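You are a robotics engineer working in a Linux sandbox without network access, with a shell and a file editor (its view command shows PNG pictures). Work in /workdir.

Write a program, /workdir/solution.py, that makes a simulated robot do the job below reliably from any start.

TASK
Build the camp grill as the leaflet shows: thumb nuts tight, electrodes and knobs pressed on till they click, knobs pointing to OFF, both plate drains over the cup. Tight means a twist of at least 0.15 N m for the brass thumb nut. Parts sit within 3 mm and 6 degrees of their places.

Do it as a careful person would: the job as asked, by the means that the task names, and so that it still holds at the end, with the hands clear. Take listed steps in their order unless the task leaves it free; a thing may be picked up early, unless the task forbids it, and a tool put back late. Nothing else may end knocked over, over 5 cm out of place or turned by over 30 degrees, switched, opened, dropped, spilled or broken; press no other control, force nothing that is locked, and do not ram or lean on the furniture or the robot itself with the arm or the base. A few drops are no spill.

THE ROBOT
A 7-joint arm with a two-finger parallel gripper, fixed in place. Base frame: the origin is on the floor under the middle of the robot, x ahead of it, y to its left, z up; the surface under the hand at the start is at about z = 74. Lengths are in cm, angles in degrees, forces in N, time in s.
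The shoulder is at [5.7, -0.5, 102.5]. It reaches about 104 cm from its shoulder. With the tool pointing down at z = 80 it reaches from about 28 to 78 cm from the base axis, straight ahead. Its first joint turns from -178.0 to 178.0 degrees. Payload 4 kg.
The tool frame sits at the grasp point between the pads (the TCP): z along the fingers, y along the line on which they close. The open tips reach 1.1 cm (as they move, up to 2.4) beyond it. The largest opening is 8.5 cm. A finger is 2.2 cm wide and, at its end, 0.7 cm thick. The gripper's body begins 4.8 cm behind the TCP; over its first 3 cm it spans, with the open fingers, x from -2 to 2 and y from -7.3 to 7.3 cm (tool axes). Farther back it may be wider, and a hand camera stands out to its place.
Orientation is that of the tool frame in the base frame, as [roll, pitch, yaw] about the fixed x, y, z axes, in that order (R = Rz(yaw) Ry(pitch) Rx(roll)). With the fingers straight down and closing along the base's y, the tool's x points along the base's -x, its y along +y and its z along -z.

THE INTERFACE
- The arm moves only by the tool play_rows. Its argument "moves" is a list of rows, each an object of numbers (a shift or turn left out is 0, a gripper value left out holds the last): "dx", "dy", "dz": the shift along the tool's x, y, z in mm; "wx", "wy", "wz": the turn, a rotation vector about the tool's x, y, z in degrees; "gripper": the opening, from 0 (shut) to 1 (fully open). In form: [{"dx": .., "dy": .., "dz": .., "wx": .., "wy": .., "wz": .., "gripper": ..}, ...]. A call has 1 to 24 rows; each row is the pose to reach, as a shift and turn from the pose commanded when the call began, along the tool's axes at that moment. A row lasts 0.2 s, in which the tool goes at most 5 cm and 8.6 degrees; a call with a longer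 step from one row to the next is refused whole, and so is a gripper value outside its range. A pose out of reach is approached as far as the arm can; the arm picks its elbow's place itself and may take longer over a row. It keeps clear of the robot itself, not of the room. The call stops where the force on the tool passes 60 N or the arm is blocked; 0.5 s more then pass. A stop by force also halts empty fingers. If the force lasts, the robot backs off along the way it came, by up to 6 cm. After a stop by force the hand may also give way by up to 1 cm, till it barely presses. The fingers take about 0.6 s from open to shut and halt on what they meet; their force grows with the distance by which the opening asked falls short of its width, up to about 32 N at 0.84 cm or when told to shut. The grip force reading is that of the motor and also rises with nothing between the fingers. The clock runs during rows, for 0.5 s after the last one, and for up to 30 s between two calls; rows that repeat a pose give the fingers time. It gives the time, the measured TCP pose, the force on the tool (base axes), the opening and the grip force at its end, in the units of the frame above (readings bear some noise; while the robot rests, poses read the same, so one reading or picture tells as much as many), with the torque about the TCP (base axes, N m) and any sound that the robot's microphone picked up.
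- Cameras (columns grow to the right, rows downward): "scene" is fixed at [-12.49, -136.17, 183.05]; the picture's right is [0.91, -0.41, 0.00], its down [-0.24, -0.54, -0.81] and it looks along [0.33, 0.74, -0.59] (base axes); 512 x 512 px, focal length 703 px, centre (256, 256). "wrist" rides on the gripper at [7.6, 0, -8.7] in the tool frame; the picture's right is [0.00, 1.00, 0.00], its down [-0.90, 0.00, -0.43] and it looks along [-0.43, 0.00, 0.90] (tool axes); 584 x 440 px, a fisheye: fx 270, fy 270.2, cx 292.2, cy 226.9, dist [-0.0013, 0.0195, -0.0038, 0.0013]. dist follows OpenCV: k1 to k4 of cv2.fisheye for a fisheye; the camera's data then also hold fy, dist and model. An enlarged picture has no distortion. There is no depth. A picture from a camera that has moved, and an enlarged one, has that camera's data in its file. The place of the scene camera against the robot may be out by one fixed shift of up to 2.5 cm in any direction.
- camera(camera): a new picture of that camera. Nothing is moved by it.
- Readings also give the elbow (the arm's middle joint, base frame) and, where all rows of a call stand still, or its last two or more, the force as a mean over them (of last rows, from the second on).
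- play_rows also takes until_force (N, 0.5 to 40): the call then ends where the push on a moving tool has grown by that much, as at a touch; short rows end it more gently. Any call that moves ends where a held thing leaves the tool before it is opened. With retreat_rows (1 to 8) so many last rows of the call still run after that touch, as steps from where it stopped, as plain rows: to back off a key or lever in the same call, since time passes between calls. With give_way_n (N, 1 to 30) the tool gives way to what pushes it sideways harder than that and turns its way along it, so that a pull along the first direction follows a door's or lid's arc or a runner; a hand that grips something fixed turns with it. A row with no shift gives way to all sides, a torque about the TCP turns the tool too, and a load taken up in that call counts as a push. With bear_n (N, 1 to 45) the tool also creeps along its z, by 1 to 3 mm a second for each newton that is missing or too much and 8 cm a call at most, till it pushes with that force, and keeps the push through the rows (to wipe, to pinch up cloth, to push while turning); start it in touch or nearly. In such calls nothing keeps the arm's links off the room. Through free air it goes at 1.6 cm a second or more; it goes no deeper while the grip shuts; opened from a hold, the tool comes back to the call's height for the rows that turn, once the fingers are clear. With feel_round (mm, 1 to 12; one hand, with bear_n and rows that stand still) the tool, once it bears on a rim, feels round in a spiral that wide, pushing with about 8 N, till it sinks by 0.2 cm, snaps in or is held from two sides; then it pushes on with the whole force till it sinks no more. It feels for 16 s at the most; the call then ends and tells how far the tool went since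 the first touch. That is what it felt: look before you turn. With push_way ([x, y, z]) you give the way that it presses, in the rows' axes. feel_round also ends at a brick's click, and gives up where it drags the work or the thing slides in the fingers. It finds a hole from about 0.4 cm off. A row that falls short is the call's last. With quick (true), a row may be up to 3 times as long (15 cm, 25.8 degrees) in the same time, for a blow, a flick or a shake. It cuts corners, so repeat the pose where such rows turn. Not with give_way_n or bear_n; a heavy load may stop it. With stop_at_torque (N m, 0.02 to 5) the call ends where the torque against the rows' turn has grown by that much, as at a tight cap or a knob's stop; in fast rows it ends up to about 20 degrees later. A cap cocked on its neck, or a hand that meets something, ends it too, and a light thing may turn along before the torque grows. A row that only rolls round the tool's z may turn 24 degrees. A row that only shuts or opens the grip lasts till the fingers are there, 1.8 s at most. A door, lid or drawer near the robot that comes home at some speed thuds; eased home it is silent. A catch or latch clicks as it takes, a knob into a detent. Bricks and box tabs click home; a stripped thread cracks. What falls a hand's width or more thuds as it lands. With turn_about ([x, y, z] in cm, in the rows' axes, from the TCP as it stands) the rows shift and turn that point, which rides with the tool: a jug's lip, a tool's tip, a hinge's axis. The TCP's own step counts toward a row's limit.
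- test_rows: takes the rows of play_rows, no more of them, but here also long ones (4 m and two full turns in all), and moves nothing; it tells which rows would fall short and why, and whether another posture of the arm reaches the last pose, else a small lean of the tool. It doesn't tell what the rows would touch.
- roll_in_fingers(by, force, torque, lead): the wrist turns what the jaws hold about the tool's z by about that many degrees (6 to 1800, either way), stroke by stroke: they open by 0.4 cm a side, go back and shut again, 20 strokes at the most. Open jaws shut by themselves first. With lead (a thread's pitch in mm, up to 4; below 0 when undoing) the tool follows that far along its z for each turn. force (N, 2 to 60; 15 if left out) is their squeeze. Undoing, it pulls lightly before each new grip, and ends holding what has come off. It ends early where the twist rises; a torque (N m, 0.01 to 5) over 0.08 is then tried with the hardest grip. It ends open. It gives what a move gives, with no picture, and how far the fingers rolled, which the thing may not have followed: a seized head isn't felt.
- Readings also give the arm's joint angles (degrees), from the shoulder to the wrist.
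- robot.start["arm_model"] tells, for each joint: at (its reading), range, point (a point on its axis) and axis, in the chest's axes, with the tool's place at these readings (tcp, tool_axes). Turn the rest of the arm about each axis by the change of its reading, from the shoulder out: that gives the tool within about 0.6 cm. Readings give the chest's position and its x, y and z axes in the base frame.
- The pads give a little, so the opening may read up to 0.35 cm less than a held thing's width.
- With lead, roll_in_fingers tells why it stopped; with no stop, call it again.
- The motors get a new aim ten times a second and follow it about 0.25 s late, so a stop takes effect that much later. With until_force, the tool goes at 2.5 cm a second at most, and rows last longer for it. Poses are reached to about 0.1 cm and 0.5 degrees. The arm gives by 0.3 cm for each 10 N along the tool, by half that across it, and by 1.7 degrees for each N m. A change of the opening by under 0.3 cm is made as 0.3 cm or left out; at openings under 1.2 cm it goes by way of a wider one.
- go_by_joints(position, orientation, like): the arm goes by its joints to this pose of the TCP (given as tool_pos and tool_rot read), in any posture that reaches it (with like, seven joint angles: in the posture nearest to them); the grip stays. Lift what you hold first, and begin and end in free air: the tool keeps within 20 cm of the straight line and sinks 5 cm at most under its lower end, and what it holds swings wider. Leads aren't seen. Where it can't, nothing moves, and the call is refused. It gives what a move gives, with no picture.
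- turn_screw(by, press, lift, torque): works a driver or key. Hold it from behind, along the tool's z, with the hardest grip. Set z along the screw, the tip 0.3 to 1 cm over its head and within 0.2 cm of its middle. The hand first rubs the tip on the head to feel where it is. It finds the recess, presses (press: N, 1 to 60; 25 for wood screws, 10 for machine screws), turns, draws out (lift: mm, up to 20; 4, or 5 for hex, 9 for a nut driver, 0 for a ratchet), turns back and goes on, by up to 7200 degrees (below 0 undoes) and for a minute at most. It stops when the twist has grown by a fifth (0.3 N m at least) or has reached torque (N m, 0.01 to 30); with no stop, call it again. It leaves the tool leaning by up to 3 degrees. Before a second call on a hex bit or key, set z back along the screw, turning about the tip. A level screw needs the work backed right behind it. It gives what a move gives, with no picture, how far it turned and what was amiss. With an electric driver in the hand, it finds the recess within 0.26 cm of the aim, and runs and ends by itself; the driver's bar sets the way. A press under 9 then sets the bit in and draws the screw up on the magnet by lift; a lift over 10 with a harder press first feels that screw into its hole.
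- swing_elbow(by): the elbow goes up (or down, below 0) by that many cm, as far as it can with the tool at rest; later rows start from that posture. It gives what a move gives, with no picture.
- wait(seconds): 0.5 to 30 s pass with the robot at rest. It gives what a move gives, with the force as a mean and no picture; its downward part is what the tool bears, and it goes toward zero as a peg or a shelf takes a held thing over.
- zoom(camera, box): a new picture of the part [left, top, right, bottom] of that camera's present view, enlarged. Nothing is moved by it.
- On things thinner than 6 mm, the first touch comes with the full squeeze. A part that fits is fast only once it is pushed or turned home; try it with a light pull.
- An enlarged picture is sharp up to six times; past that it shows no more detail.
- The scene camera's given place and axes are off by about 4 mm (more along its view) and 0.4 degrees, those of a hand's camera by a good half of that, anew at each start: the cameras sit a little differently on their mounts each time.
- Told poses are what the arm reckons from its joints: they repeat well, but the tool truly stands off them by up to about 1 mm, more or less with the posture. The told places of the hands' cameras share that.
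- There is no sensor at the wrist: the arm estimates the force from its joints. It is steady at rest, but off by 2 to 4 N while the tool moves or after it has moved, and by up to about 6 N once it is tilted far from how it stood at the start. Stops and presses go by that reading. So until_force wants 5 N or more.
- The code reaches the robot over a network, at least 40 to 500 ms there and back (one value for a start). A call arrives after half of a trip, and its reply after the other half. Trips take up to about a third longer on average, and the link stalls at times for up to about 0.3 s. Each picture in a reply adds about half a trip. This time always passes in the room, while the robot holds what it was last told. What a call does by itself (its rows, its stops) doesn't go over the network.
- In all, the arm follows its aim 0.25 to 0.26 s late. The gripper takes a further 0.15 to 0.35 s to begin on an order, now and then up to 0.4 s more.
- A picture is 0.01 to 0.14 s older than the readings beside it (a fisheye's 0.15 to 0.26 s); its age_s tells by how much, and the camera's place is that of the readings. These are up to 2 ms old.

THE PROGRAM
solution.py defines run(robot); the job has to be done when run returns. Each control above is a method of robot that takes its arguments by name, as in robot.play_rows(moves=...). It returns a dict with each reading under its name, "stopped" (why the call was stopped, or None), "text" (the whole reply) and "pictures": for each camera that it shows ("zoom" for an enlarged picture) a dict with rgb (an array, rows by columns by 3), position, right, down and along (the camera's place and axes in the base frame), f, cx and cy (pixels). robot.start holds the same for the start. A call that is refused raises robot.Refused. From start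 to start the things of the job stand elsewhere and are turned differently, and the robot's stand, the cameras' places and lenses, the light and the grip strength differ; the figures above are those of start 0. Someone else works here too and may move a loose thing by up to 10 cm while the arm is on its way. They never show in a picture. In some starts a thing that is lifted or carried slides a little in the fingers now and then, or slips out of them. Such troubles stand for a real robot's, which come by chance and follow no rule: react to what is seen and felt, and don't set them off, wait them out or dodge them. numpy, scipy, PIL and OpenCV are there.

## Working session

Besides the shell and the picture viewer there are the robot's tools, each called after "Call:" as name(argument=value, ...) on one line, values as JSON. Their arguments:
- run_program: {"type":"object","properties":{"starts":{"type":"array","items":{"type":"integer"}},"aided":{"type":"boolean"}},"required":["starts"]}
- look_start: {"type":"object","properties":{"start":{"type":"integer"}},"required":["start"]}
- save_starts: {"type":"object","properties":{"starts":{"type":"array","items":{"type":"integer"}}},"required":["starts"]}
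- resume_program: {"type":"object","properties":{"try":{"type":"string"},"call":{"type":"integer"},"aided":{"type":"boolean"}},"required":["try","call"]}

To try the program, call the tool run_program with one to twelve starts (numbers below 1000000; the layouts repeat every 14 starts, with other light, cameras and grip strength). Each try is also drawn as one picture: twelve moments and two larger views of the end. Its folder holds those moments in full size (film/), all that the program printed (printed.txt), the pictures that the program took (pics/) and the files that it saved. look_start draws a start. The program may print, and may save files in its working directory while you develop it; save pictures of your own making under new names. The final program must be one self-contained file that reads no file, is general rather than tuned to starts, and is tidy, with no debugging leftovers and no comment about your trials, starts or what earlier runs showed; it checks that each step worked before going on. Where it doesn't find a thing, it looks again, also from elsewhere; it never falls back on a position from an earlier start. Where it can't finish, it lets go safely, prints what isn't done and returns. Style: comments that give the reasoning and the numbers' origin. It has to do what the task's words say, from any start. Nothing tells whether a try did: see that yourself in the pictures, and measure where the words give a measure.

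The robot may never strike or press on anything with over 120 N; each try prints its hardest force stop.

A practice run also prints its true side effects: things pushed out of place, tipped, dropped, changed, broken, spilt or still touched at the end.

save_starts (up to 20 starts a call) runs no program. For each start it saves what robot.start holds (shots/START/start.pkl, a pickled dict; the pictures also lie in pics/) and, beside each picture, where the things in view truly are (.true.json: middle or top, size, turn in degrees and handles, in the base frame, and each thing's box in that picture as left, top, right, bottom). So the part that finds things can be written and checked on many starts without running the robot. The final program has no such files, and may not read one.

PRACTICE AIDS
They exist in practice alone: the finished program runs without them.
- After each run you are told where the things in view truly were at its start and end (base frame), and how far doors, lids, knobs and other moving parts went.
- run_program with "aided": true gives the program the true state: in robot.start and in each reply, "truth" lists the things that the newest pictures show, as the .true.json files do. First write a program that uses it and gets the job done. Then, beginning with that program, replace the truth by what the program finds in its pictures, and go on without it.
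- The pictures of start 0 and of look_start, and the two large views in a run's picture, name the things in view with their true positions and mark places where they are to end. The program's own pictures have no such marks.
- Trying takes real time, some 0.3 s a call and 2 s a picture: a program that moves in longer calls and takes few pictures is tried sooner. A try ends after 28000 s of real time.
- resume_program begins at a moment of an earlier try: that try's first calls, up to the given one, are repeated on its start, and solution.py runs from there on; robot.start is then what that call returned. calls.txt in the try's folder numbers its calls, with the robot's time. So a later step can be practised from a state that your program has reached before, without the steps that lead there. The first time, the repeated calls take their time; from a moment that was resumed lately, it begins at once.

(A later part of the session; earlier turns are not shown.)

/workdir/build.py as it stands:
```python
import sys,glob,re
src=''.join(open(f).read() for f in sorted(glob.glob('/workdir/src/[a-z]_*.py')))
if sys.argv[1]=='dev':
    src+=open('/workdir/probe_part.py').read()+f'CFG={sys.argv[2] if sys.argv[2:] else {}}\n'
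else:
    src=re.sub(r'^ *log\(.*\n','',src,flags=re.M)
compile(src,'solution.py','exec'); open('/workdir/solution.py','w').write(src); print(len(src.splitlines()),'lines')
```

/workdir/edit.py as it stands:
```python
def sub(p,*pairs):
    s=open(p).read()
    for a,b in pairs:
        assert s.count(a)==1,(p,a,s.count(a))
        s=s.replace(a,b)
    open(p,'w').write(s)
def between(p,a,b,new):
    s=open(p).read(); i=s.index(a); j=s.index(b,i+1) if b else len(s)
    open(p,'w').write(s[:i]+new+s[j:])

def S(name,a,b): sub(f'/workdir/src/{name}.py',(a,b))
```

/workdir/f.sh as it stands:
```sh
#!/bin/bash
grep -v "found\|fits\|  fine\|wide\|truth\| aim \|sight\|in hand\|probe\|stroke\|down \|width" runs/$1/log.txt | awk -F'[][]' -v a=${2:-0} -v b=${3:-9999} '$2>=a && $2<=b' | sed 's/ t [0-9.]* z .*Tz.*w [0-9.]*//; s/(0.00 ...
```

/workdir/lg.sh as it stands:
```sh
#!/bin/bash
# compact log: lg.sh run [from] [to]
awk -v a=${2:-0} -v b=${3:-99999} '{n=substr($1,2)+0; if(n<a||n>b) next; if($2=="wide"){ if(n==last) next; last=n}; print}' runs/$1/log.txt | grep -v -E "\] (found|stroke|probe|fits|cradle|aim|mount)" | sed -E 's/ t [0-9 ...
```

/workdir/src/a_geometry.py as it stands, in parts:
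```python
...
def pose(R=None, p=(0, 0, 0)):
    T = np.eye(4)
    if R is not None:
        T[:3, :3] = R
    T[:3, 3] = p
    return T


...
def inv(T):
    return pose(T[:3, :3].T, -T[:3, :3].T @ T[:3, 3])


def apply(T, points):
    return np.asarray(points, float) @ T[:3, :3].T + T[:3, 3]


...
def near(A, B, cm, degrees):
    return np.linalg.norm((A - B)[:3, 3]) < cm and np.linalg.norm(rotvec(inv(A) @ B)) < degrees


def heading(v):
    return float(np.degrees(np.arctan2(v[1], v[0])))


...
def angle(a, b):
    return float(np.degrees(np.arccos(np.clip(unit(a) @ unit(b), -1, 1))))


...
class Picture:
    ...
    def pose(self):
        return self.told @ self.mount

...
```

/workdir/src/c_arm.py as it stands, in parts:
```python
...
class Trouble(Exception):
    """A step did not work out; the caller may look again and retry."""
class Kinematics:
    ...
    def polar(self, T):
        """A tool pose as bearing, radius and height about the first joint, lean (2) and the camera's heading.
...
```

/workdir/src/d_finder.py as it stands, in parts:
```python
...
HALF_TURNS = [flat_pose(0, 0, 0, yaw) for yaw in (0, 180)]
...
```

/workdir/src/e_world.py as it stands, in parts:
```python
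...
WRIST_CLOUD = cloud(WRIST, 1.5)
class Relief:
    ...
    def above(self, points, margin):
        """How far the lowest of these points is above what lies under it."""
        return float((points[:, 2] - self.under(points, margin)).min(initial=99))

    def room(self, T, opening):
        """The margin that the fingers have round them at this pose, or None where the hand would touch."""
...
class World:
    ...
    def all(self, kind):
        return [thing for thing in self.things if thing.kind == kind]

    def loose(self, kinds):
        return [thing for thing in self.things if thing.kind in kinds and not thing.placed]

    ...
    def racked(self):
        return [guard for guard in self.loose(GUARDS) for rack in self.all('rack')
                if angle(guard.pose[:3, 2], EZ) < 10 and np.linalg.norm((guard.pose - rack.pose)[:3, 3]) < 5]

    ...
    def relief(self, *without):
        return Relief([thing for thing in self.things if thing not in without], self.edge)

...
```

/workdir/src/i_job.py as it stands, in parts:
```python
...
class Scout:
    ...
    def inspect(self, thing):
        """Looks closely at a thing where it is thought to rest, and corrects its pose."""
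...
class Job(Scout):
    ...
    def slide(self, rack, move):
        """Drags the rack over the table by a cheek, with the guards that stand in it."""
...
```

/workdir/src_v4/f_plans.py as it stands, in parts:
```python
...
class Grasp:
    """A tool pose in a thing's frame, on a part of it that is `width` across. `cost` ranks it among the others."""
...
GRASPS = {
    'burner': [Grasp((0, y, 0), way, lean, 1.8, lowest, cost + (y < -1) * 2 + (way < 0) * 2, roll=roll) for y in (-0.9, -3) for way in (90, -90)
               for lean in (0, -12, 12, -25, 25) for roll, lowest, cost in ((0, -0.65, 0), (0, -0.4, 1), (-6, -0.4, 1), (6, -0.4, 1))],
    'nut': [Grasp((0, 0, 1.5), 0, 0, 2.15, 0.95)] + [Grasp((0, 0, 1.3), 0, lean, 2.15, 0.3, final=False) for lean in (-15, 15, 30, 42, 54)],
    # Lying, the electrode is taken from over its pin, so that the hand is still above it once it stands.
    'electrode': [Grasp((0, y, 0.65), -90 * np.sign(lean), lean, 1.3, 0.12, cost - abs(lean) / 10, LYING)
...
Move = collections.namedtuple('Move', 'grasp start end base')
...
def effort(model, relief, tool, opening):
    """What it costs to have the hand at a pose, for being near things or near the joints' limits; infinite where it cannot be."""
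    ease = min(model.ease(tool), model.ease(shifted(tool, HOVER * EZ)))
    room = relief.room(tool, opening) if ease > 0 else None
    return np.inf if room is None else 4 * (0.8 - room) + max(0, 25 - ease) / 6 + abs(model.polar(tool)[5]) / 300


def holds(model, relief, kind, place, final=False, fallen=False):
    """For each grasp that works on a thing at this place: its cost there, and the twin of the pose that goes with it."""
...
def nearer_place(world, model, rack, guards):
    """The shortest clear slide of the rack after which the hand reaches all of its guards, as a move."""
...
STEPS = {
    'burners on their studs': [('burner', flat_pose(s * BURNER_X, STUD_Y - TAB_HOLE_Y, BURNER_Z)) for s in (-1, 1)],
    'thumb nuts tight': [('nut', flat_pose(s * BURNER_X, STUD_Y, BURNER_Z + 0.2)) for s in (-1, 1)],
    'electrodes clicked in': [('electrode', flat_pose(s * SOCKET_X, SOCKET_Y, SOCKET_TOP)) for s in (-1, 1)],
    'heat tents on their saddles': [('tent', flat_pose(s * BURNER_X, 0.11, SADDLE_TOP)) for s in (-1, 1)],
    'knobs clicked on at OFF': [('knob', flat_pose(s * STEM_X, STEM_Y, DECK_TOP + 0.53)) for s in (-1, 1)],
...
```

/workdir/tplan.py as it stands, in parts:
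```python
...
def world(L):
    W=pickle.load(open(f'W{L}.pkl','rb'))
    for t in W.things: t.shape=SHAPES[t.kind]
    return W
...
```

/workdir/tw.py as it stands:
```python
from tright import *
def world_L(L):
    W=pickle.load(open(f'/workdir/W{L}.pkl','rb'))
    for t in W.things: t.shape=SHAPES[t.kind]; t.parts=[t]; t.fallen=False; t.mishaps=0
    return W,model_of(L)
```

```bash
cd /workdir && sed -n 90,125p src/b_shapes.py; cat > track.py <<'E'
from tw import *
W,K=world_L(12); B=W.box.pose
print(B[:3,3],heading(B[:3,0]))
for name,places in STEPS.items():
    for kind,T in places:
        t=W.loose([kind])[0]; t.pose=B@T; t.placed=True
rack=W.all('rack')[0]; print(rack.pose[:3,3],heading(rack.pose[:3,0]))
from scipy.spatial.transform import Rotation as Ro
R=W.relief(rack)
for z in (83.9,81,79.6,78,76.9):
    T=pose(Ro.from_euler('xyz',(179.7,-29.6,67.7),degrees=True).as_matrix(),(42.9,48.5,z))
    w=apply(T,WRIST_CLOUD); print(z,R.room(T,2.5),[round(R.above(w,m),2) for m in (0,0.4,0.8,1.6)])
E
PYTHONPATH=.:$PYTHONPATH python3 track.py
```

```text
def guard_shape(half):
    """Seen edge on, only the short edges across the sheet tell where it ends, so they are given more weight."""
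    sheet = guard_sheet(half)
    across = sheet.edges[np.abs(sheet.edges[:, 0, 1] - sheet.edges[:, 1, 1]) > 0.2]
    return Shape([sheet], [across] * 5, 0.2)


def rack_solids():
    spans = ((-4.82, -3.7), (-3.3, -0.2), (0.2, 3.3), (3.7, 4.82))
    return [block(-5.5, 5.5, -4.82, 4.82, 0, RACK_FLOOR)] + [block(s * 3.2, s * 4.8, a, b, RACK_FLOOR, 2.05) for s in (-1, 1) for a, b in spans]


SHAPES = {
    'box': box_shape(),
    'burner': burner_shape(),
    'nut': nut_shape(),
    'electrode': Shape([lathe([(0.24, -1.3), (0.32, -1.05), (0.32, 0)], count=16), lathe([(0.65, 0), (0.65, 1.7), (0.4, 2.0)]),
                        lathe([(0.08, 2.0), (0.08, 2.8)], count=6)], (), 0.08),
    'tent': tent_shape(),
    'knob': knob_shape(),
    'cup': cup_shape(),
    'flat plate': plate_shape(1),
    'ribbed plate': plate_shape(-1),
    'back guard': guard_shape(8.9),
    'side guard': guard_shape(5.8),
    'rack': Shape(rack_solids(), (), 0.15),
    'full rack': Shape(rack_solids() + [guard_sheet(half, i * RACK_PITCH, RACK_FLOOR) for i, half in ((-1, 8.9), (0, 5.8), (1, 5.8))], (), 0.25),
    'block': Shape([block(-4.2, 4.2, -2, 2, 0, BLOCK_TOP)],
                   [mark(circle(s * BLOCK_HOLE_X, 0, BLOCK_TOP, 0.42, 16), EZ) for s in (-1, 1)], 0.15),
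    'cradle': Shape([block(-5, 5, -6, 6, 0, 0.55)] + [block(a, b, y - 0.4, y + 0.4, 0.55, 1.38) for y in (-3, 3)
                                                      for a, b in ((-4.4, -3.47), (-1.55, 1.55), (3.47, 4.4))], (), 0.2),
    'table edge': Shape([block(-60, 60, 0, 5, -0.1, -0.05, drawn=False)], [mark([(-60, 0, 0), (60, 0, 0)], EZ)], 1.0),
    'leaflet': Shape([prism([(0, 0), (15.25, 26.4), (15.5, 26.25), (0.25, -0.15)], -20.9, 20.9, (1, 2, 0))], (), 1.0),
}


[42.653 23.599 73.908] -87.29506544529588
[50.043 73.325 73.908] -23.959637428174826
83.9 0.8 [2.92, 2.91, 2.91, 2.91]
81 None [0.02, 0.01, 0.01, 0.01]
79.6 None [-1.38, -1.39, -1.39, -1.39]
78 None [-2.98, -2.99, -2.99, -2.99]
76.9 None [-4.08, -4.09, -4.09, -4.09]
```

```bash
cd /workdir && cat > e6.py <<'E'
from edit import *
S('f_plans', """    # One of the rack's outer cheeks, with the pads' tips stopping short of the guard behind it.
    'rack': [Grasp((x, y, 1.4), 90, lean, 1.6, 0.15) for x in (-4, 4) for lean, y in ((30, -5.15), (42, -5.3))],
""", """    # First the rack's outer cheeks, with the pads' tips stopping short of the guard behind; then the inner ones, for when it is empty.
    'rack': [Grasp((x, y, 1.4), 90, lean, 1.6, 0.15) for x in (-4, 4) for lean, y in ((30, -5.15), (42, -5.3))] +
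            [Grasp((x, y, 1.5), 90, lean, 1.6, 0.8, final=False) for x in (-4, 4) for y in (-1.75, 1.75) for lean in (0, 15, 30, 42)],
""")
S('f_plans', "here = holds(model, relief, 'rack', rack.pose)\n", "here = holds(model, relief, 'rack', rack.pose, True)\n")
S('f_plans', """    raise Trouble('the rack cannot be brought into reach')
""", """    raise Trouble('the rack cannot be brought into reach')


def way_home(world, model, rack, home):
    \"\"\"The slide that takes the empty rack furthest back to where it stood, now that the guards are up; after a mishap, the next best.\"\"\"
    relief, slides = world.relief(rack), []
    for i, (cost, start) in holds(model, relief, 'rack', rack.pose).items():
        grasp, end = GRASPS['rack'][i], min((home @ T for T in HALF_TURNS), key=lambda T: angle(T[:3, 0], start[:3, 0]))
        for share in (0.25, 0.5, 0.75, 1):
            cost = max(cost, effort(model, relief, between(start, end, share) @ grasp.pose, grasp.gap))
            slides += [(cost - 20 * share, Move(grasp, start, between(start, end, share), None))] if np.isfinite(cost) else []
    if not slides:
        raise Trouble('the hand cannot get at the rack')
    return sorted(slides, key=lambda slide: slide[0])[rack.mishaps % len(slides)][1]
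""")
S('i_job', "        self.way_back = None  # the move that returns the rack to where it stood\n", "        self.rack_home = None  # where the guards' rack stood, if it had to be moved\n")
S('i_job', "        self.way_back = self.way_back or Move(move.grasp, None, rack.pose, None)\n", "        self.rack_home = rack.pose if self.rack_home is None else self.rack_home\n")
S('i_job', """        rack, (grasp, _, home, _) = self.world.all('rack')[0], self.way_back
        self.slide(rack, Move(grasp, min((rack.pose @ T for T in HALF_TURNS), key=lambda T: angle(T[:3, 0], home[:3, 0])), home, None))
""", """        rack = self.target = self.world.all('rack')[0]
        for _ in range(4):
            self.slide(rack, way_home(self.world, self.model, rack, self.rack_home))
            self.inspect(rack)
            if any(near(rack.pose @ T, self.rack_home, 2, 10) for T in HALF_TURNS):
                return
        raise Trouble('the rack does not get back to its place')
""")
S('z_run', "        if job.way_back:\n", "        if job.rack_home is not None:\n")
E
PYTHONPATH=.:$PYTHONPATH python3 e6.py; grep -n "way_back" -r src probe_part.py build.py
cat > track.py <<'E'
from tw import *
for L in (3,12):
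    W,K=world_L(L); B=W.box.pose
    rack=W.all('rack')[0]; home=rack.pose.copy()
    for name,places in STEPS.items():
        if 'guards' in name:
            m=nearer_place(W,K,rack,W.racked()); print(L,'out',GRASPS['rack'].index(m.grasp),(m.end-m.start)[:2,3],heading((m.end@inv(m.start))[:3,0])); rack.pose=m.end
        for kind,T in places:
            t=W.loose([kind])[0]; t.pose=B@T; t.placed=True
    for k in range(5):
        rack.mishaps=k
        m=way_home(W,K,rack,home); print(L,k,GRASPS['rack'].index(m.grasp),(m.end-home)[:2,3],K.polar(m.start@m.grasp.pose).round(),K.polar(m.end@m.grasp.pose).round(), W.relief(rack).above(apply(m.start@m.grasp.pose,WRIST_CLOUD),0.8))
E
PYTHONPATH=.:$PYTHONPATH python3 track.py
```

```text
probe_part.py:84:    if job.way_back: job.persist((),job.return_rack)
3 out 0 [-6.365 -4.847] 45.0
3 0 10 [0. 0.] [ 73.  72.  77.  21. -21.  45.] [ 70.  82.  77.   2. -30.   3.] 6.632294939348384
3 1 6 [0. 0.] [ 71.  70.  77.  22. -20.  47.] [ 70.  79.  77.   2. -30.   3.] 6.632294939348384
3 2 0 [0. 0.] [ 69.  67.  77.  23. -20.  49.] [ 70.  75.  77.   2. -30.   3.] 4.572291277239003
3 3 14 [0. 0.] [ 67.  76.  77.  23. -19.  51.] [ 64.  79.  77.   5. -30.   9.] 6.632294939348384
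3 4 2 [0. 0.] [ 65.  74.  77.  24. -18.  53.] [ 64.  76.  77.   5. -30.   9.] 5.402293108293691
12 out 0 [ -0.349 -19.997] -5.3985015046540665e-15
12 0 6 [0. 0.] [ 53.  66.  77.   7. -29.  13.] [ 62.  83.  77.   2. -30.   4.] 5.488511678889466
12 1 10 [0. 0.] [ 54.  69.  77.   6. -29.  12.] [ 62.  86.  77.   2. -30.   4.] 6.632289208109611
12 2 18 [0. 0.] [ 48.  71.  77.   9. -28.  18.] [ 56.  87.  77.   5. -30.  10.] 4.8511114906978605
12 3 10 [-0.087 -4.999] [ 54.  69.  77.   6. -29.  12.] [ 60.  82.  77.   3. -30.   6.] 6.632289208109611
12 4 6 [-0.087 -4.999] [ 53.  66.  77.   7. -29.  13.] [ 60.  78.  77.   3. -30.   6.] 5.488511678889466
```

```bash
cd /workdir && W=170 ./lg.sh 035_start39 1 10000 | grep -n -i -E "cup|TROUBLE|mount" | head -30; (time python3 tplan.py 0 1 2 3 4 5 6 > o1.txt 2>&1 &  python3 tplan.py 7 8 9 10 11 12 13 > o2.txt 2>&1; wait); cat o1.txt o2.txt
```

```text
104:[384] TROUBLE the hand cannot get at the cup z 87.99 F (-1.5 -1.2 0.3) w 8.53  
106:[393] examine cup 0.53 (58.55 72.56 75.97) (0.04 -0.01 0.15) tilt 1.05
107:[393] take fallen cup Pinch 0.28 (52.75 89.3 78.49 22.89 -47.25 25.84) -> (-8.4 67.67 78.35 48.81 -19.33 68.4) tilt 0.00
112:[417] examine cup 0.91 (72.18 -7.95 75.89) (0.18 0.05 0.06) tilt 0.18
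113:[417] take fallen cup Grasp 5.6 (-6.85 66.65 78.39 0.0 0.0 -23.3) -> (33.57 57.55 81.73 0.0 0.0 57.81) tilt 0.00
123:[441] check cup (0.04 -0.02 -0.05) (-0.85 -0.1 -0.04) 0.68
0 bur 8:0 bur 14:4 nut 6:0 nut 6:0 ele 16:9>3 ele 21:18>3 ten 10:18 ten 13:16 kno 8:0 kno 10:0 cup 9:0 rib 11:0 fla 8:0 bac 8:0 sid 8:0 sid 9:2 14
1 bur 7:0 bur 7:0 nut 6:0 nut 10:0 ele 14:2>14 ele 20:4>0 ten 9:8 ten 10:0 kno 8:1 kno 16:2>0 cup 6:0 fla 9:6 rib 8:0 bac 8:0 sid 10:0 sid 10:1 12
2 bur 8:4 bur 9:4 nut 8:0 nut 9:0 ele 12:0 ele 14:1 ten 9:8 ten 10:18 kno 8:0 kno 9:3 cup 8:0 fla 6:0 rib 6:0 bac 7:0 sid 10:0 sid 9:1 8
3 bur 8:4 bur 10:20 nut 6:0 nut 6:0 ele 14:0 ele 16:4>3 ten 11:18 ten 12:18 kno 8:0 kno 9:0 cup 7:0 fla 12:10 rib 7:0 RACK [-6.366 -4.844] 45 bac 10:1 sid 11:2 sid 10:3 10
4 bur 9:5 bur 9:5 nut 6:0 nut 6:0 ele 13:0 ele 13:1 ten 10:18 ten 11:18 kno 8:3 kno 9:0 cup 17:3>0 fla 10:0 rib 7:0 bac 9:0 sid 8:1 sid 10:2 9
5 bur 7:0 bur 7:0 nut 6:0 nut 17:4>0 ele 18:4>3 ele 21:6>3 ten 10:18 ten 10:18 kno 7:0 kno 8:1 cup 6:0 rib 10:5 fla 7:0 bac 10:1 sid 13:3 sid 15:1 11
6 bur 6:0 bur 6:0 nut 6:0 nut 15:3>0 ele 14:1 ele 16:4>3 ten 15:11 ten 9:8 kno 8:0 kno 8:0 cup 8:0 fla 17:25 rib 13:4 sid 8:0 sid 6:0 bac 6:0 16
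7 bur 6:0 bur 9:8 nut 6:0 nut 14:2>0 ele 16:4>3 ele 18:6>3 ten 9:0 ten 10:18 kno 8:0 kno 9:3 cup 7:0 fla 14:10 rib 6:0 sid 6:0 sid 8:0 bac 6:0 12
8 bur 6:0 bur 8:0 nut 7:0 nut 16:3>0 ele 16:4>3 ele 18:6>3 ten 9:8 ten 10:18 kno 8:0 kno 12:0 cup 12:1 fla 6:0 rib 6:0 bac 6:0 sid 8:0 sid 7:0 12
9 bur 8:4 bur 9:0 nut 6:0 nut 7:0 ele 17:4>3 ele 18:5>3 ten 9:0 ten 10:16 kno 8:0 kno 10:1 cup 7:0 fla 7:0 rib 6:0 sid 10:1 bac 8:1 sid 10:2 10
10 bur 9:0 bur 16:6 nut 6:0 nut 14:2>0 ele 13:1 ele 19:7>3 ten 9:8 ten 9:16 kno 8:0 kno 9:0 cup 8:0 fla 7:0 rib 6:0 bac 8:0 sid 8:0 sid 9:2 14
11 bur 8:4 bur 14:2 nut 6:0 nut 6:0 ele 18:4>3 ele 18:4>0 ten 9:0 ten 10:18 kno 8:4 kno 8:0 cup 19:9>0 rib 7:0 fla 7:5 bac 10:2 sid 12:1 sid 10:3 14
12 bur 9:12 bur 10:6 nut 6:0 nut 6:0 ele 17:4>3 ele 18:10>3 ten 10:18 ten 13:18 kno 7:3 kno 8:0 cup 9:1 fla 12:3 rib 6:0 RACK [ -0.348 -19.997] 0 bac 8:0 sid 10:0 sid 12:2 11
13 bur 6:0 bur 11:21 nut 15:3>0 nut 18:4>0 ele 12:0 ele 18:1>14 ten 10:0 ten 10:18 kno 6:3 kno 7:0 cup 6:0 rib 11:1 fla 7:5 bac 8:0 sid 10:0 sid 9:1 12
real	1m20.561s
user	1m19.052s
sys	0m1.217s
```

```bash
cd /workdir && sed -i 's/if job.way_back: /if job.rack_home is not None: /' probe_part.py && cat probe_part.py && python3 build.py dev "{}"
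```

```text
# ---- dev harness
import pickle, traceback, time
class Proxy:
    def __init__(s,r): s.r=r; s.n=0; s.start=r.start; s.Refused=r.Refused; s.truth=[]
    def __getattr__(s,k):
        f=getattr(s.r,k)
        def g(**a):
            s.n+=1; r=f(**a); s.truth=r.get('truth') or s.truth
            if k not in('zoom','camera'): open('replies.txt','a').write(f"[{s.n}] {k} {len(a.get('moves',()))} { {x:y for x,y in a.items() if x not in ('moves','position','like','orientation')} } {line(r)}\n")
            return r
        return g
P=None
def fmt(x):
    if isinstance(x,(float,np.floating)): return f'{x:.2f}'
    if isinstance(x,(tuple,list,np.ndarray)): return '('+' '.join(fmt(y) for y in x)+')'
    return str(x)
def log(*a):
    t=f'[{P.n}] '+' '.join(map(fmt,a)); open('log.txt','a').write(t+'\n')
    if a[0]=='TROUBLE' and 'practice' not in t: print(t[:80],flush=True)
def line(r):
    extra=[l[:110].replace('the force on the tool changed by as much as was asked; the commanded pose now lies on the row','F') for l in r['text'].split('\n') if not l.split(':')[0] in ('clock','tool_pos','tool_rot','ft_force','ft_torque','grip_width','gripper_force','joint angles','elbow','chest position','chest axes','mean force') and not l.startswith('joints allow')]
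    return ' '.join(map(fmt,(r['clock'],r['tool_pos'],r['tool_rot'],'F',r['ft_force'],'T',r['ft_torque'],'w',r['grip_width'],'J',np.round(r['joint angles']).astype(int),extra)))
def brief(arm):
    r=arm.reply; return ' '.join(map(fmt,('t',r['clock'],'z',r['tool_pos'][2],'F',r['ft_force'],'Tz',r['ft_torque'][2],'w',r['grip_width'],'heard'*('heard' in r['text']),'S'*bool(r['stopped']))))
_fit=fit; LAST={}; INSIDE=[]
def fit(shape,T,pictures,*a,**k):
    r=_fit(shape,T,pictures,*a,**k)
    if len(pictures)<3 and not INSIDE and all(p.dist is None for p in pictures):
        name=[n for n,s in SHAPES.items() if s is shape]
        for p in pictures:
            LAST[P.n]=LAST.get(P.n,0)+1
            if LAST[P.n]>8: continue
            im=(255*(p.rgb/255.)**.7).astype(np.uint8)[...,::-1].copy(); e=Edges(shape,r[0],p,0,5000,k.get('keep'))
            for (u,v),s in zip(e.pixels,e.support()): cv2.circle(im,(int(u*16),int(v*16)),12,(0,255,0) if s>.4 else (255,0,255),-1,cv2.LINE_AA,4)
            cv2.imwrite(f'o{P.n:04d}_{LAST[P.n]}_{(name+["x"])[0].replace(" ","")}.jpg',im)
    return r
_locate=Scout.locate
def locate(self,thing,T,pictures,freedom,pivot=None,*a,**k):
    r=_locate(self,thing,T,pictures,freedom,pivot,*a,**k)
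    names={id(s):n for n,s in SHAPES.items()}
    pickle.dump((P.n,thing.kind,T,freedom,pivot,r,self.arm.pose,self.arm.width,[(p.told,p.mount,[(names.get(id(s)),B,g) for s,B,g in p.blockers]) for p in pictures]),open('fits.pkl','ab'))
    return r
Scout.locate=locate
import sys,os,re
START=int(re.findall(r'start(\d+)',os.getcwd())[-1]); RNG=np.random.default_rng(START); ARMED=[False]
_search=search
def search(kind,pictures,world,middle,span,*a):
    t0=time.process_time(); f=_search(kind,pictures,world,middle,span,*a); ims=[]
    for p in pictures:
        im=(255*(p.rgb/255.)**.7).astype(np.uint8)[...,::-1].copy()
        if f:
            e=Edges(SHAPES[kind],f[0][1].pose,p,0,5000)
            for (u,v),s in zip(e.pixels,e.support()): cv2.circle(im,(int(u*16),int(v*16)),12,(0,255,0) if s>.4 else (255,0,255),-1,cv2.LINE_AA,4)
        ims.append(cv2.resize(im,None,fx=440/im.shape[0],fy=440/im.shape[0]))
    im=np.concatenate(ims,1); cv2.putText(im,f"{P.n} {kind} {f[0][0] if f else 0:.2f}",(5,25),0,.8,(0,255,255),2); cv2.imwrite(f's{P.n:04d}_{"wide" if span>2 else "close"}.jpg',im)
    pickle.dump((P.n,kind,middle,span,a,[(t.kind,t.pose,t.placed) for t in world.things],world.level,world.wood,world.table,world.bare,world.plain,
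        [dict(jpg=cv2.imencode('.jpg',p.rgb,[1,97])[1],told=p.told,mount=p.mount,focal=p.focal,centre=p.centre,hand=p.blockers[0][1]) for p in pictures],[(s,t.pose) for s,t in f],P.truth),open('searches.pkl','ab'))
    tr=[(np.round(t['centre'],1),t.get('tilt')) for t in P.truth if kind.split()[0] in t['name'] and np.linalg.norm(np.subtract(t['centre'],middle)[:2])<span+8]
    log('  truth',tr,'cpu',time.process_time()-t0)
    return f
_follow=Arm.follow
def follow(self,path,speed=1.0,opening=None,strict=True):
    if ARMED[0] and speed==0.5 and self.holding:
        ARMED[0]=False; k=int(RNG.integers(1,len(path)-1)); _follow(self,path[:k+1],speed)
        w=self.width; self.holding=0.0; b=path[min(k+3,len(path)-1)]; a=self.aim
        self.play([between(a,b,t) for t in (.25,.5,.75,1)],w+0.8); self.grip(0)
        log('DROP',k,len(path),self.pose[:3,3]); raise Trouble('practice drop')
    _follow(self,path,speed,opening,strict)
Arm.follow=follow
_run=run; ALL=list(STEPS)
def tolerant(robot,chance):
    job=Job(robot); job.survey()
    for step,places in STEPS.items():
        places=list(places); digit=str(2+ALL.index(step))
        while places:
            ARMED[0]=digit in chance; log('==',step,len(places))
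            try: job.persist(dict(places),job.fill_one,places)
            except (Trouble,robot.Refused) as e:
                print('GAVE UP',step,e); log('GAVE UP',step,str(e)); job.attempt(job.free_hand); break
            except Exception:
                traceback.print_exc(); log('CRASH',traceback.format_exc()); job.attempt(job.free_hand); break
    if job.rack_home is not None: job.persist((),job.return_rack)
    job.rise(12)
def run(robot):
    global P,TRIES
    P=Proxy(robot); t0=time.time(); only,chance=CFG.get(START,CFG.get('*',((),'')))
    for i,k in list(enumerate(STEPS)):
        if only and str(i+2) not in only: del STEPS[k]
    if only: TRIES=4
    try: tolerant(P,chance) if only else _run(P)
    except Exception: traceback.print_exc()
    print('calls',P.n,'real',round(time.time()-t0),'cpu',round(time.process_time()))
2623 lines
```

Call:
run_program(starts=[42,43,44,45,46,47])

```text
start 42: the program ran to its end; ended at 1279 s after 528 calls; force stops 0; side effects: none; picture: runs/036_start42/film.png
truly, at the start (base frame, cm): green fire box middle [43.0, 5.0, 77.7], turned -90.0 degrees; burner tube middle [26.4, 6.8, 74.9], turned -11.0 degrees; heat tent middle [33.0, -16.9, 75.1], turned -78.0 degrees; flat cooking plate middle [55.4, 33.3, 75.3], turned -84.0 degrees; burner tube middle [38.5, 33.6, 75.5], turned -176.0 degrees; heat tent middle [42.9, -46.3, 75.1], turned -10.0 degrees; ribbed cooking plate middle [66.3, -34.7, 75.3], turned 45.0 degrees; side wind guard middle [49.2, 55.3, 78.6], turned -17.0 degrees; side wind guard middle [48.2, 51.9, 78.6], turned -17.0 degrees; back wind guard middle [47.2, 48.6, 78.6], turned -17.0 degrees; drip cup middle [30.3, 54.8, 75.8], turned 116.0 degrees; brass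 thumb nut middle [34.9, -24.5, 75.0], turned 135.0 degrees; spark electrode middle [45.1, -15.0, 74.6], turned -176.0 degrees; grey gas knob middle [28.0, -28.6, 75.4], turned -50.0 degrees; brass thumb nut middle [61.9, 4.7, 75.0], turned -63.0 degrees; spark electrode middle [59.9, -10.3, 74.6], turned -27.0 degrees
truly, at the end (base frame, cm): green fire box middle [43.1, 5.0, 77.7], turned -90.0 degrees; flat cooking plate middle [45.0, 12.6, 82.1], turned -90.0 degrees; ribbed cooking plate middle [45.0, -2.7, 82.1], turned -90.0 degrees; side wind guard middle [45.6, -10.9, 82.0], turned 180.0 degrees; side wind guard middle [45.5, 20.8, 82.0], turned 0.0 degrees; back wind guard middle [54.9, 4.9, 82.0], turned 90.0 degrees; drip cup middle [34.1, 5.0, 79.2], turned 90.0 degrees; grey gas knob middle [33.4, 14.2, 81.2], turned -90.0 degrees; grey gas knob middle [33.3, -4.2, 81.2], turned -90.0 degrees; leaflet middle [79.0, 10.1, 87.3], turned -91.0 degrees; electrode block middle [42.0, -37.5, 74.9], turned -90.0 degrees
The grill is built.
calls 528 real 1717 cpu 91

start 43: the program ran to its end; ended at 1790 s after 803 calls; force stops 0; side effects: none; picture: runs/036_start43/film.png
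truly, at the start (base frame, cm): green fire box middle [42.8, 34.2, 77.7], turned -147.0 degrees; burner tube middle [13.1, 42.8, 75.5], turned -145.0 degrees; heat tent middle [70.2, -12.4, 75.1], turned -90.0 degrees; flat cooking plate middle [28.4, 61.2, 75.3], turned -139.0 degrees; burner tube middle [17.1, 45.7, 75.5], turned -145.0 degrees; heat tent middle [59.7, -3.6, 75.1], turned -77.0 degrees; ribbed cooking plate middle [65.5, 16.9, 75.3], turned -38.0 degrees; side wind guard middle [10.1, 71.2, 78.6], turned 45.0 degrees; side wind guard middle [12.6, 68.7, 78.6], turned 45.0 degrees; back wind guard middle [15.1, 66.3, 78.6], turned 45.0 degrees; drip cup middle [3.1, 58.7, 75.8], turned 59.0 degrees; brass thumb nut middle [55.7, 3.3, 75.0], turned -36.0 degrees; spark electrode middle [49.1, 13.0, 74.6], turned -94.0 degrees; grey gas knob middle [87.3, 1.2, 75.4], turned -66.0 degrees; brass thumb nut middle [76.9, 7.8, 75.0], turned -74.0 degrees; spark electrode middle [73.1, 28.8, 74.6], turned -44.0 degrees
truly, at the end (base frame, cm): green fire box middle [42.8, 34.1, 77.7], turned -147.0 degrees; flat cooking plate middle [50.3, 36.8, 82.1], turned -146.0 degrees; ribbed cooking plate middle [37.4, 28.4, 82.1], turned -147.0 degrees; side wind guard middle [57.6, 40.8, 82.0], turned 123.0 degrees; side wind guard middle [30.9, 23.3, 82.0], turned 123.0 degrees; back wind guard middle [49.4, 24.2, 82.0], turned 34.0 degrees; drip cup middle [37.8, 41.6, 79.2], turned 33.0 degrees; grey gas knob middle [29.8, 37.2, 81.2], turned -147.0 degrees; grey gas knob middle [45.2, 47.3, 81.2], turned -147.0 degrees; leaflet middle [71.6, 54.4, 87.3], turned -39.0 degrees
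[74] TROUBLE it slipped out of the fingers t 168.50 z 85.53 F (-0.70 2.70 0.30) 
[146] TROUBLE the fingers missed the nut t 327.00 z 76.83 F (-2.50 -0.80 0.70) T
[154] TROUBLE the nut is not where it was t 338.80 z 82.62 F (-2.00 -0.70 2.90) 
[392] TROUBLE the hand cannot get at the electrode t 917.00 z 85.45 F (-1.20 -1.
[401] TROUBLE the electrode is not where it was t 932.60 z 82.70 F (0.10 0.80 1.
[550] TROUBLE it slipped out of the fingers t 1239.50 z 83.08 F (-3.70 1.40 3.30
[692] TROUBLE it slipped out of the fingers t 1532.20 z 89.63 F (-3.60 0.20 2.80
The grill is built.
calls 803 real 2365 cpu 212

start 44: the program ran to its end; ended at 655 s after 317 calls; force stops 0; side effects: none; picture: runs/036_start44/film.png
truly, at the start (base frame, cm): green fire box middle [48.1, 9.2, 77.7], turned -87.0 degrees; burner tube middle [32.4, 37.8, 75.5], turned 172.0 degrees; heat tent middle [33.8, -17.6, 75.1], turned -120.0 degrees; flat cooking plate middle [53.7, 36.7, 75.3], turned -93.0 degrees; burner tube middle [37.4, 37.1, 75.5], turned 172.0 degrees; heat tent middle [36.6, -30.8, 75.1], turned -179.0 degrees; ribbed cooking plate middle [52.7, -20.1, 75.3], turned -94.0 degrees; side wind guard middle [47.5, 57.6, 78.6], turned 25.0 degrees; side wind guard middle [49.0, 54.5, 78.6], turned 25.0 degrees; back wind guard middle [50.5, 51.3, 78.6], turned 25.0 degrees; drip cup middle [34.0, 62.1, 75.8], turned 105.0 degrees; brass thumb nut middle [74.5, -16.5, 75.0], turned -91.0 degrees; spark electrode middle [77.7, -11.1, 74.6], turned 10.0 degrees; grey gas knob middle [56.5, -35.8, 75.4], turned -132.0 degrees; brass thumb nut middle [66.0, -38.3, 75.0], turned -32.0 degrees; spark electrode middle [29.4, -33.1, 74.6], turned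 81.0 degrees
truly, at the end (base frame, cm): green fire box middle [48.1, 9.2, 77.7], turned -87.0 degrees; burner tube middle [49.2, 17.0, 78.0], turned -87.0 degrees; heat tent middle [33.8, -17.6, 75.1], turned -120.0 degrees; flat cooking plate middle [53.7, 36.7, 75.3], turned -93.0 degrees; burner tube middle [50.1, 1.6, 78.0], turned -86.0 degrees; heat tent middle [36.6, -30.8, 75.1], turned -179.0 degrees; ribbed cooking plate middle [52.7, -20.1, 75.3], turned -94.0 degrees; side wind guard middle [47.5, 57.6, 78.6], turned 25.0 degrees; side wind guard middle [49.0, 54.5, 78.6], turned 25.0 degrees; back wind guard middle [50.5, 51.3, 78.6], turned 25.0 degrees; drip cup middle [34.0, 62.1, 75.8], turned 105.0 degrees; brass thumb nut middle [56.0, 2.0, 79.2], turned -120.0 degrees; spark electrode middle [77.7, -11.1, 74.6], turned 10.0 degrees; grey gas knob middle [56.5, -35.8, 75.4], turned -132.0 degrees; brass thumb nut middle [55.1, 17.4, 79.2], turned -2.0 degrees; spark electrode middle [29.4, -33.1, 74.6], turned 81.0 degrees
[297] TROUBLE there is no clear way t 618.50 z 95.25 F (-1.60 1.50 -0.10) Tz 0.0
[299] TROUBLE there is no clear way t 626.70 z 102.30 F (-1.20 1.30 -1.60) Tz 0.
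[301] TROUBLE there is no clear way t 630.30 z 105.32 F (-2.60 2.40 -1.20) Tz 0.
[303] TROUBLE there is no clear way t 633.40 z 105.30 F (-2.30 2.20 -1.10) Tz 0.
[305] TROUBLE there is no clear way t 636.40 z 105.30 F (-2.40 2.40 -1.00) Tz 0.
[307] TROUBLE there is no clear way t 639.40 z 105.30 F (-2.40 2.50 -1.00) Tz 0.
[309] TROUBLE there is no clear way t 642.40 z 105.30 F (-2.40 2.50 -0.90) Tz 0.
[311] TROUBLE there is no clear way t 645.40 z 105.30 F (-2.30 2.40 -1.10) Tz 0.
[313] TROUBLE there is no clear way t 648.40 z 105.30 F (-2.40 2.40 -1.00) Tz 0.
[315] TROUBLE there is no clear way t 651.50 z 105.30 F (-2.50 2.50 -1.20) Tz 0.
Stopped, as there is no clear way. Not done: electrodes clicked in; heat tents on their saddles; knobs clicked on at OFF; drip cup in its recess; plates draining over the cup; wind guards in their clips
calls 317 real 1007 cpu 79

start 45: the program ran to its end; ended at 1241 s after 499 calls; force stops 0; side effects: none; picture: runs/036_start45/film.png
truly, at the start (base frame, cm): green fire box middle [43.6, 23.7, 77.7], turned -93.0 degrees; burner tube middle [33.8, 53.9, 75.5], turned 173.0 degrees; heat tent middle [30.9, 1.1, 75.1], turned -96.0 degrees; flat cooking plate middle [56.0, 52.1, 75.3], turned -103.0 degrees; burner tube middle [24.7, 25.5, 74.9], turned -14.0 degrees; heat tent middle [29.7, -9.0, 75.1], turned -68.0 degrees; ribbed cooking plate middle [49.0, -4.2, 75.3], turned -96.0 degrees; side wind guard middle [38.5, 78.4, 78.6], turned -17.0 degrees; side wind guard middle [37.5, 75.1, 78.6], turned -17.0 degrees; back wind guard middle [36.4, 71.8, 78.6], turned -17.0 degrees; drip cup middle [25.9, 62.2, 75.8], turned 167.0 degrees; brass thumb nut middle [63.3, 9.9, 75.0], turned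 -58.0 degrees; spark electrode middle [25.2, -18.8, 74.6], turned -135.0 degrees; grey gas knob middle [43.7, -32.2, 75.4], turned 123.0 degrees; brass thumb nut middle [50.2, -17.8, 75.0], turned 152.0 degrees; spark electrode middle [71.0, -2.3, 74.6], turned 93.0 degrees
truly, at the end (base frame, cm): green fire box middle [43.5, 23.8, 77.7], turned -93.0 degrees; flat cooking plate middle [45.7, 31.4, 82.1], turned -92.0 degrees; ribbed cooking plate middle [45.1, 15.9, 82.1], turned -93.0 degrees; side wind guard middle [46.8, 39.7, 82.0], turned -3.0 degrees; drip cup middle [34.6, 24.2, 79.2], turned 87.0 degrees; grey gas knob middle [34.3, 33.4, 81.2], turned -93.0 degrees; grey gas knob middle [33.4, 15.0, 81.2], turned -93.0 degrees; guard block middle [37.5, 74.9, 75.0], turned -107.0 degrees; burner block middle [36.6, 55.1, 74.7], turned -97.0 degrees
The grill is built.
calls 499 real 1643 cpu 80

start 46: the program ran to its end; ended at 1021 s after 480 calls; force stops 0; side effects: none; picture: runs/036_start46/film.png
truly, at the start (base frame, cm): green fire box middle [43.0, 15.0, 77.7], turned -90.0 degrees; burner tube middle [29.0, 40.8, 75.5], turned 177.0 degrees; heat tent middle [45.1, -14.4, 75.1], turned -148.0 degrees; flat cooking plate middle [52.7, 44.5, 75.3], turned -94.0 degrees; burner tube middle [34.0, 40.5, 75.5], turned 177.0 degrees; heat tent middle [31.3, -15.1, 75.1], turned 117.0 degrees; ribbed cooking plate middle [69.2, -30.1, 75.3], turned 127.0 degrees; side wind guard middle [43.6, 63.6, 78.6], turned 7.0 degrees; side wind guard middle [44.0, 60.1, 78.6], turned 7.0 degrees; back wind guard middle [44.5, 56.6, 78.6], turned 7.0 degrees; drip cup middle [42.3, 71.1, 75.8], turned 158.0 degrees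; brass thumb nut middle [32.5, -32.2, 75.0], turned -133.0 degrees; spark electrode middle [36.3, -5.7, 74.6], turned 97.0 degrees; grey gas knob middle [29.4, -25.4, 75.4], turned 29.0 degrees; brass thumb nut middle [53.0, -11.4, 75.0], turned -14.0 degrees; grey gas knob middle [45.0, -35.1, 75.4], turned -105.0 degrees
truly, at the end (base frame, cm): green fire box middle [43.0, 15.0, 77.7], turned -90.0 degrees; flat cooking plate middle [44.9, 22.8, 82.1], turned -90.0 degrees; ribbed cooking plate middle [45.0, 7.3, 82.1], turned -90.0 degrees; side wind guard middle [45.5, -0.8, 82.0], turned -180.0 degrees; side wind guard middle [45.5, 30.8, 82.0], turned 0.0 degrees; back wind guard middle [54.8, 15.0, 82.0], turned 90.0 degrees; drip cup middle [34.1, 15.1, 79.2], turned 90.0 degrees; grey gas knob middle [33.3, 24.2, 81.2], turned -91.0 degrees; grey gas knob middle [33.3, 5.8, 81.2], turned -90.0 degrees; leaflet middle [74.8, 23.0, 87.3], turned -90.0 degrees; electrode block middle [42.0, -27.5, 74.9], turned -90.0 degrees
The grill is built.
calls 480 real 1441 cpu 76

start 47: the program ran to its end; ended at 1451 s after 585 calls; force stops 0; side effects: none; picture: runs/036_start47/film.png
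truly, at the start (base frame, cm): green fire box middle [44.1, 39.0, 77.7], turned 41.0 degrees; burner tube middle [12.2, 41.0, 75.5], turned -141.0 degrees; heat tent middle [47.9, 9.5, 75.1], turned -65.0 degrees; flat cooking plate middle [28.1, 60.3, 75.3], turned 37.0 degrees; burner tube middle [16.0, 44.2, 75.5], turned -141.0 degrees; heat tent middle [56.7, 2.8, 75.1], turned -39.0 degrees; ribbed cooking plate middle [64.3, 19.1, 75.3], turned 130.0 degrees; side wind guard middle [12.1, 76.4, 78.6], turned 27.0 degrees; side wind guard middle [13.7, 73.3, 78.6], turned 27.0 degrees; back wind guard middle [15.3, 70.2, 78.6], turned 27.0 degrees; drip cup middle [0.0, 61.6, 75.8], turned 148.0 degrees; brass thumb nut middle [88.2, 28.9, 75.0], turned -55.0 degrees; spark electrode middle [72.3, 30.6, 74.6], turned -89.0 degrees; grey gas knob middle [76.8, -7.0, 75.4], turned -68.0 degrees; brass thumb nut middle [61.8, 32.6, 75.0], turned 89.0 degrees; spark electrode middle [63.4, -5.0, 74.6], turned 136.0 degrees
truly, at the end (base frame, cm): green fire box middle [44.1, 39.0, 77.7], turned 41.0 degrees; flat cooking plate middle [37.1, 35.4, 82.1], turned 41.0 degrees; ribbed cooking plate middle [48.7, 45.5, 82.1], turned 41.0 degrees; side wind guard middle [30.3, 30.3, 82.0], turned -50.0 degrees; side wind guard middle [54.5, 51.3, 82.0], turned 131.0 degrees; back wind guard middle [36.4, 48.2, 82.0], turned 41.0 degrees; drip cup middle [50.1, 32.2, 79.2], turned 40.0 degrees; grey gas knob middle [57.5, 37.7, 81.2], turned 41.0 degrees; grey gas knob middle [43.5, 25.7, 81.2], turned 40.0 degrees; leaflet middle [66.6, 63.5, 87.3], turned -46.0 degrees
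The grill is built.
calls 585 real 2006 cpu 92
```

```bash
cd /workdir; W=170 ./lg.sh 036_start44 1 30 | head -24; W=170 ./lg.sh 036_start44 270 320; grep -E "^\[(29[0-9]|30[0-3])\]" runs/036_start44/replies.txt | cut -c1-220
```

```text
[28] take burner (4) (50.19 49.0 77.41 2.49 -10.29 -149.05) -> (2.18 43.62 79.94 -0.28 12.0 1.32)
[273]   truth () 
[273] examine electrode -0.05 (26.33 18.49 74.21) (-0.1 -0.36 0.02) tilt 122.91
[273] no luck the electrode is not where it was
[279]   truth () 
[279] examine electrode -0.01 (26.27 18.14 74.06) (-0.55 1.74 -0.12) tilt 83.82
[279] no luck the electrode is not where it was
[285]   truth () 
[285] wide electrode (50.0 -4.0) 0.19 (38.87 -3.08 78.58)
[291]   truth () 
[291] examine electrode 0.11 (39.0 -2.92 77.72) (0.13 0.16 -0.86) tilt 163.02
[291] no luck the electrode is not where it was
[297]   truth () 
[297] wide electrode (36.0 2.0) 0.2 (41.47 -0.21 78.72)
[297] no luck there is no clear way
[297] TROUBLE there is no clear way z 95.25 F (-1.6 1.5 -0.1) w 8.53  
[299] TROUBLE there is no clear way z 102.3 F (-1.2 1.3 -1.6) w 8.53  
[301] TROUBLE there is no clear way z 105.32 F (-2.6 2.4 -1.2) w 8.53  
[303] TROUBLE there is no clear way z 105.3 F (-2.3 2.2 -1.1) w 8.53  
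[305] TROUBLE there is no clear way z 105.3 F (-2.4 2.4 -1.0) w 8.53  
[307] TROUBLE there is no clear way z 105.3 F (-2.4 2.5 -1.0) w 8.53  
[309] TROUBLE there is no clear way z 105.3 F (-2.4 2.5 -0.9) w 8.53  
[311] TROUBLE there is no clear way z 105.3 F (-2.3 2.4 -1.1) w 8.53  
[313] TROUBLE there is no clear way z 105.3 F (-2.4 2.4 -1.0) w 8.53  
[315] TROUBLE there is no clear way z 105.3 F (-2.5 2.5 -1.2) w 8.53  
[290] play_rows 4 {} 609.50 (34.03 1.65 86.77) (179.90 -5.90 3.60) F (-1.90 0.70 -0.90) T (-0.22 -0.28 0.11) w 8.53 J (4 10 1 136 0 27 1) ()
[292] play_rows 8 {} 614.50 (33.25 -6.90 95.26) (-179.90 -2.40 -13.70) F (-0.90 2.10 -0.30) T (-0.48 -0.11 0.12) w 8.53 J (-5 2 10 124 -1 52 2) ()
[294] play_rows 6 {} 616.50 (34.03 1.73 95.28) (-179.90 -2.50 3.80) F (0.00 1.60 -1.40) T (-0.27 -0.05 0.14) w 8.53 J (4 2 1 124 0 52 1) ()
[296] play_rows 6 {} 618.50 (32.18 10.21 95.25) (-179.80 -2.30 21.50) F (-1.60 1.50 -0.10) T (-0.25 -0.16 0.08) w 8.53 J (13 2 -8 124 0 52 0) ()
[298] play_rows 1 {} 624.20 (32.19 10.19 95.25) (-179.80 -2.30 21.50) F (-1.40 1.30 -0.10) T (-0.23 -0.14 0.08) w 8.53 J (13 2 -8 124 0 52 0) ()
[299] play_rows 7 {} 626.70 (32.21 10.20 102.30) (-179.80 -2.30 21.50) F (-1.20 1.30 -1.60) T (-0.39 -0.26 0.02) w 8.53 J (13 -3 -7 114 -1 67 2) ()
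[300] play_rows 1 {} 628.20 (32.21 10.21 102.28) (-179.80 -2.30 21.50) F (-1.20 1.30 -1.60) T (-0.39 -0.26 0.01) w 8.53 J (13 -3 -7 114 -1 67 2) ()
[301] play_rows 5 {} 630.30 (32.16 10.20 105.32) (-179.80 -2.30 21.50) F (-2.60 2.40 -1.20) T (-0.40 -0.48 0.05) w 8.53 J (13 -5 -7 110 -1 73 2) ()
[302] play_rows 1 {} 631.90 (32.16 10.20 105.30) (-179.80 -2.30 21.50) F (-2.50 2.30 -1.30) T (-0.40 -0.46 0.05) w 8.53 J (13 -5 -7 110 -1 73 2) ()
[303] play_rows 2 {} 633.40 (32.16 10.21 105.30) (-179.80 -2.30 21.50) F (-2.30 2.20 -1.10) T (-0.37 -0.44 0.06) w 8.53 J (13 -5 -7 110 -1 73 2) ()
```

```bash
cd /workdir && W=150 ./f.sh 036_start43 60 180;  W=150 ./f.sh 036_start43 380 440
```

```text
[61] landed -0.07 (0.03 0.02)  S
[65] check burner (-0.08 -0.02 -0.07) (-0.04 0.60 -0.11) 0.57
[65] take nut (0) (3.78 49.89 77.27 0.00 0.00 14.66) -> (34.23 41.94 81.47 0.00 0.00 59.41)
[67] inspect nut (0.02 -0.05 0.00) (0.00 0.00 5.52) 0.49
[74] TROUBLE it slipped out of the fingers  S
[88] examine nut 1.07 (47.21 17.03 75.02) (0.00 0.06 0.04) tilt 179.14
[94] examine nut 1.05 (47.21 17.02 75.03) (0.00 -0.00 0.01) tilt 179.60
[94] take fallen nut Pinch 2.27 (20.97 44.87 76.67 29.10 7.31 -75.89) -> (7.30 44.37 76.27 -59.51 7.62 -97.30) tilt 90.00
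[118] examine nut 0.59 (50.37 4.05 74.93) (0.37 0.05 -0.17) tilt 90.02
[118] take fallen nut Pinch 2.27 (3.07 44.80 76.62 37.02 6.39 -84.21) -> (6.31 77.63 76.53 42.31 -31.09 53.69) tilt 0.00
[142] examine nut 0.56 (83.99 10.10 74.93) (-0.01 0.10 0.07) tilt 0.37
[142] take fallen nut Grasp 2.15 (7.13 77.86 76.92 11.70 -27.62 22.95) -> (101.71 60.43 76.84 -15.18 -25.87 -30.41) tilt 0.00
[146] TROUBLE the fingers missed the nut  
[154] examine nut 0 (83.99 10.10 74.93) 0 tilt 0.00
[154] TROUBLE the nut is not where it was  
[169] examine nut 0.74 (77.97 2.89 74.91) (-0.02 0.07 0.00) tilt 0.75
[175] examine nut 0.72 (77.93 2.89 75.00) (-0.04 0.00 0.09) tilt 0.03
[175] take fallen nut Grasp 2.15 (2.14 71.61 76.96 6.81 -13.36 27.02) -> (101.30 60.74 76.82 -0.00 -15.00 0.00) tilt 0.00
[388] landed 0.12 (0.04 -0.00)  S
[389] press 10  S
[390] press 15 heard S
[392] TROUBLE the hand cannot get at the electrode  
[401] examine electrode 0 (118.81 20.53 74.53) 0 tilt 90.00
[401] TROUBLE the electrode is not where it was  
[439] examine electrode 0.86 (72.84 29.08 74.66) (0.02 -0.12 0.13) tilt 90.15
```

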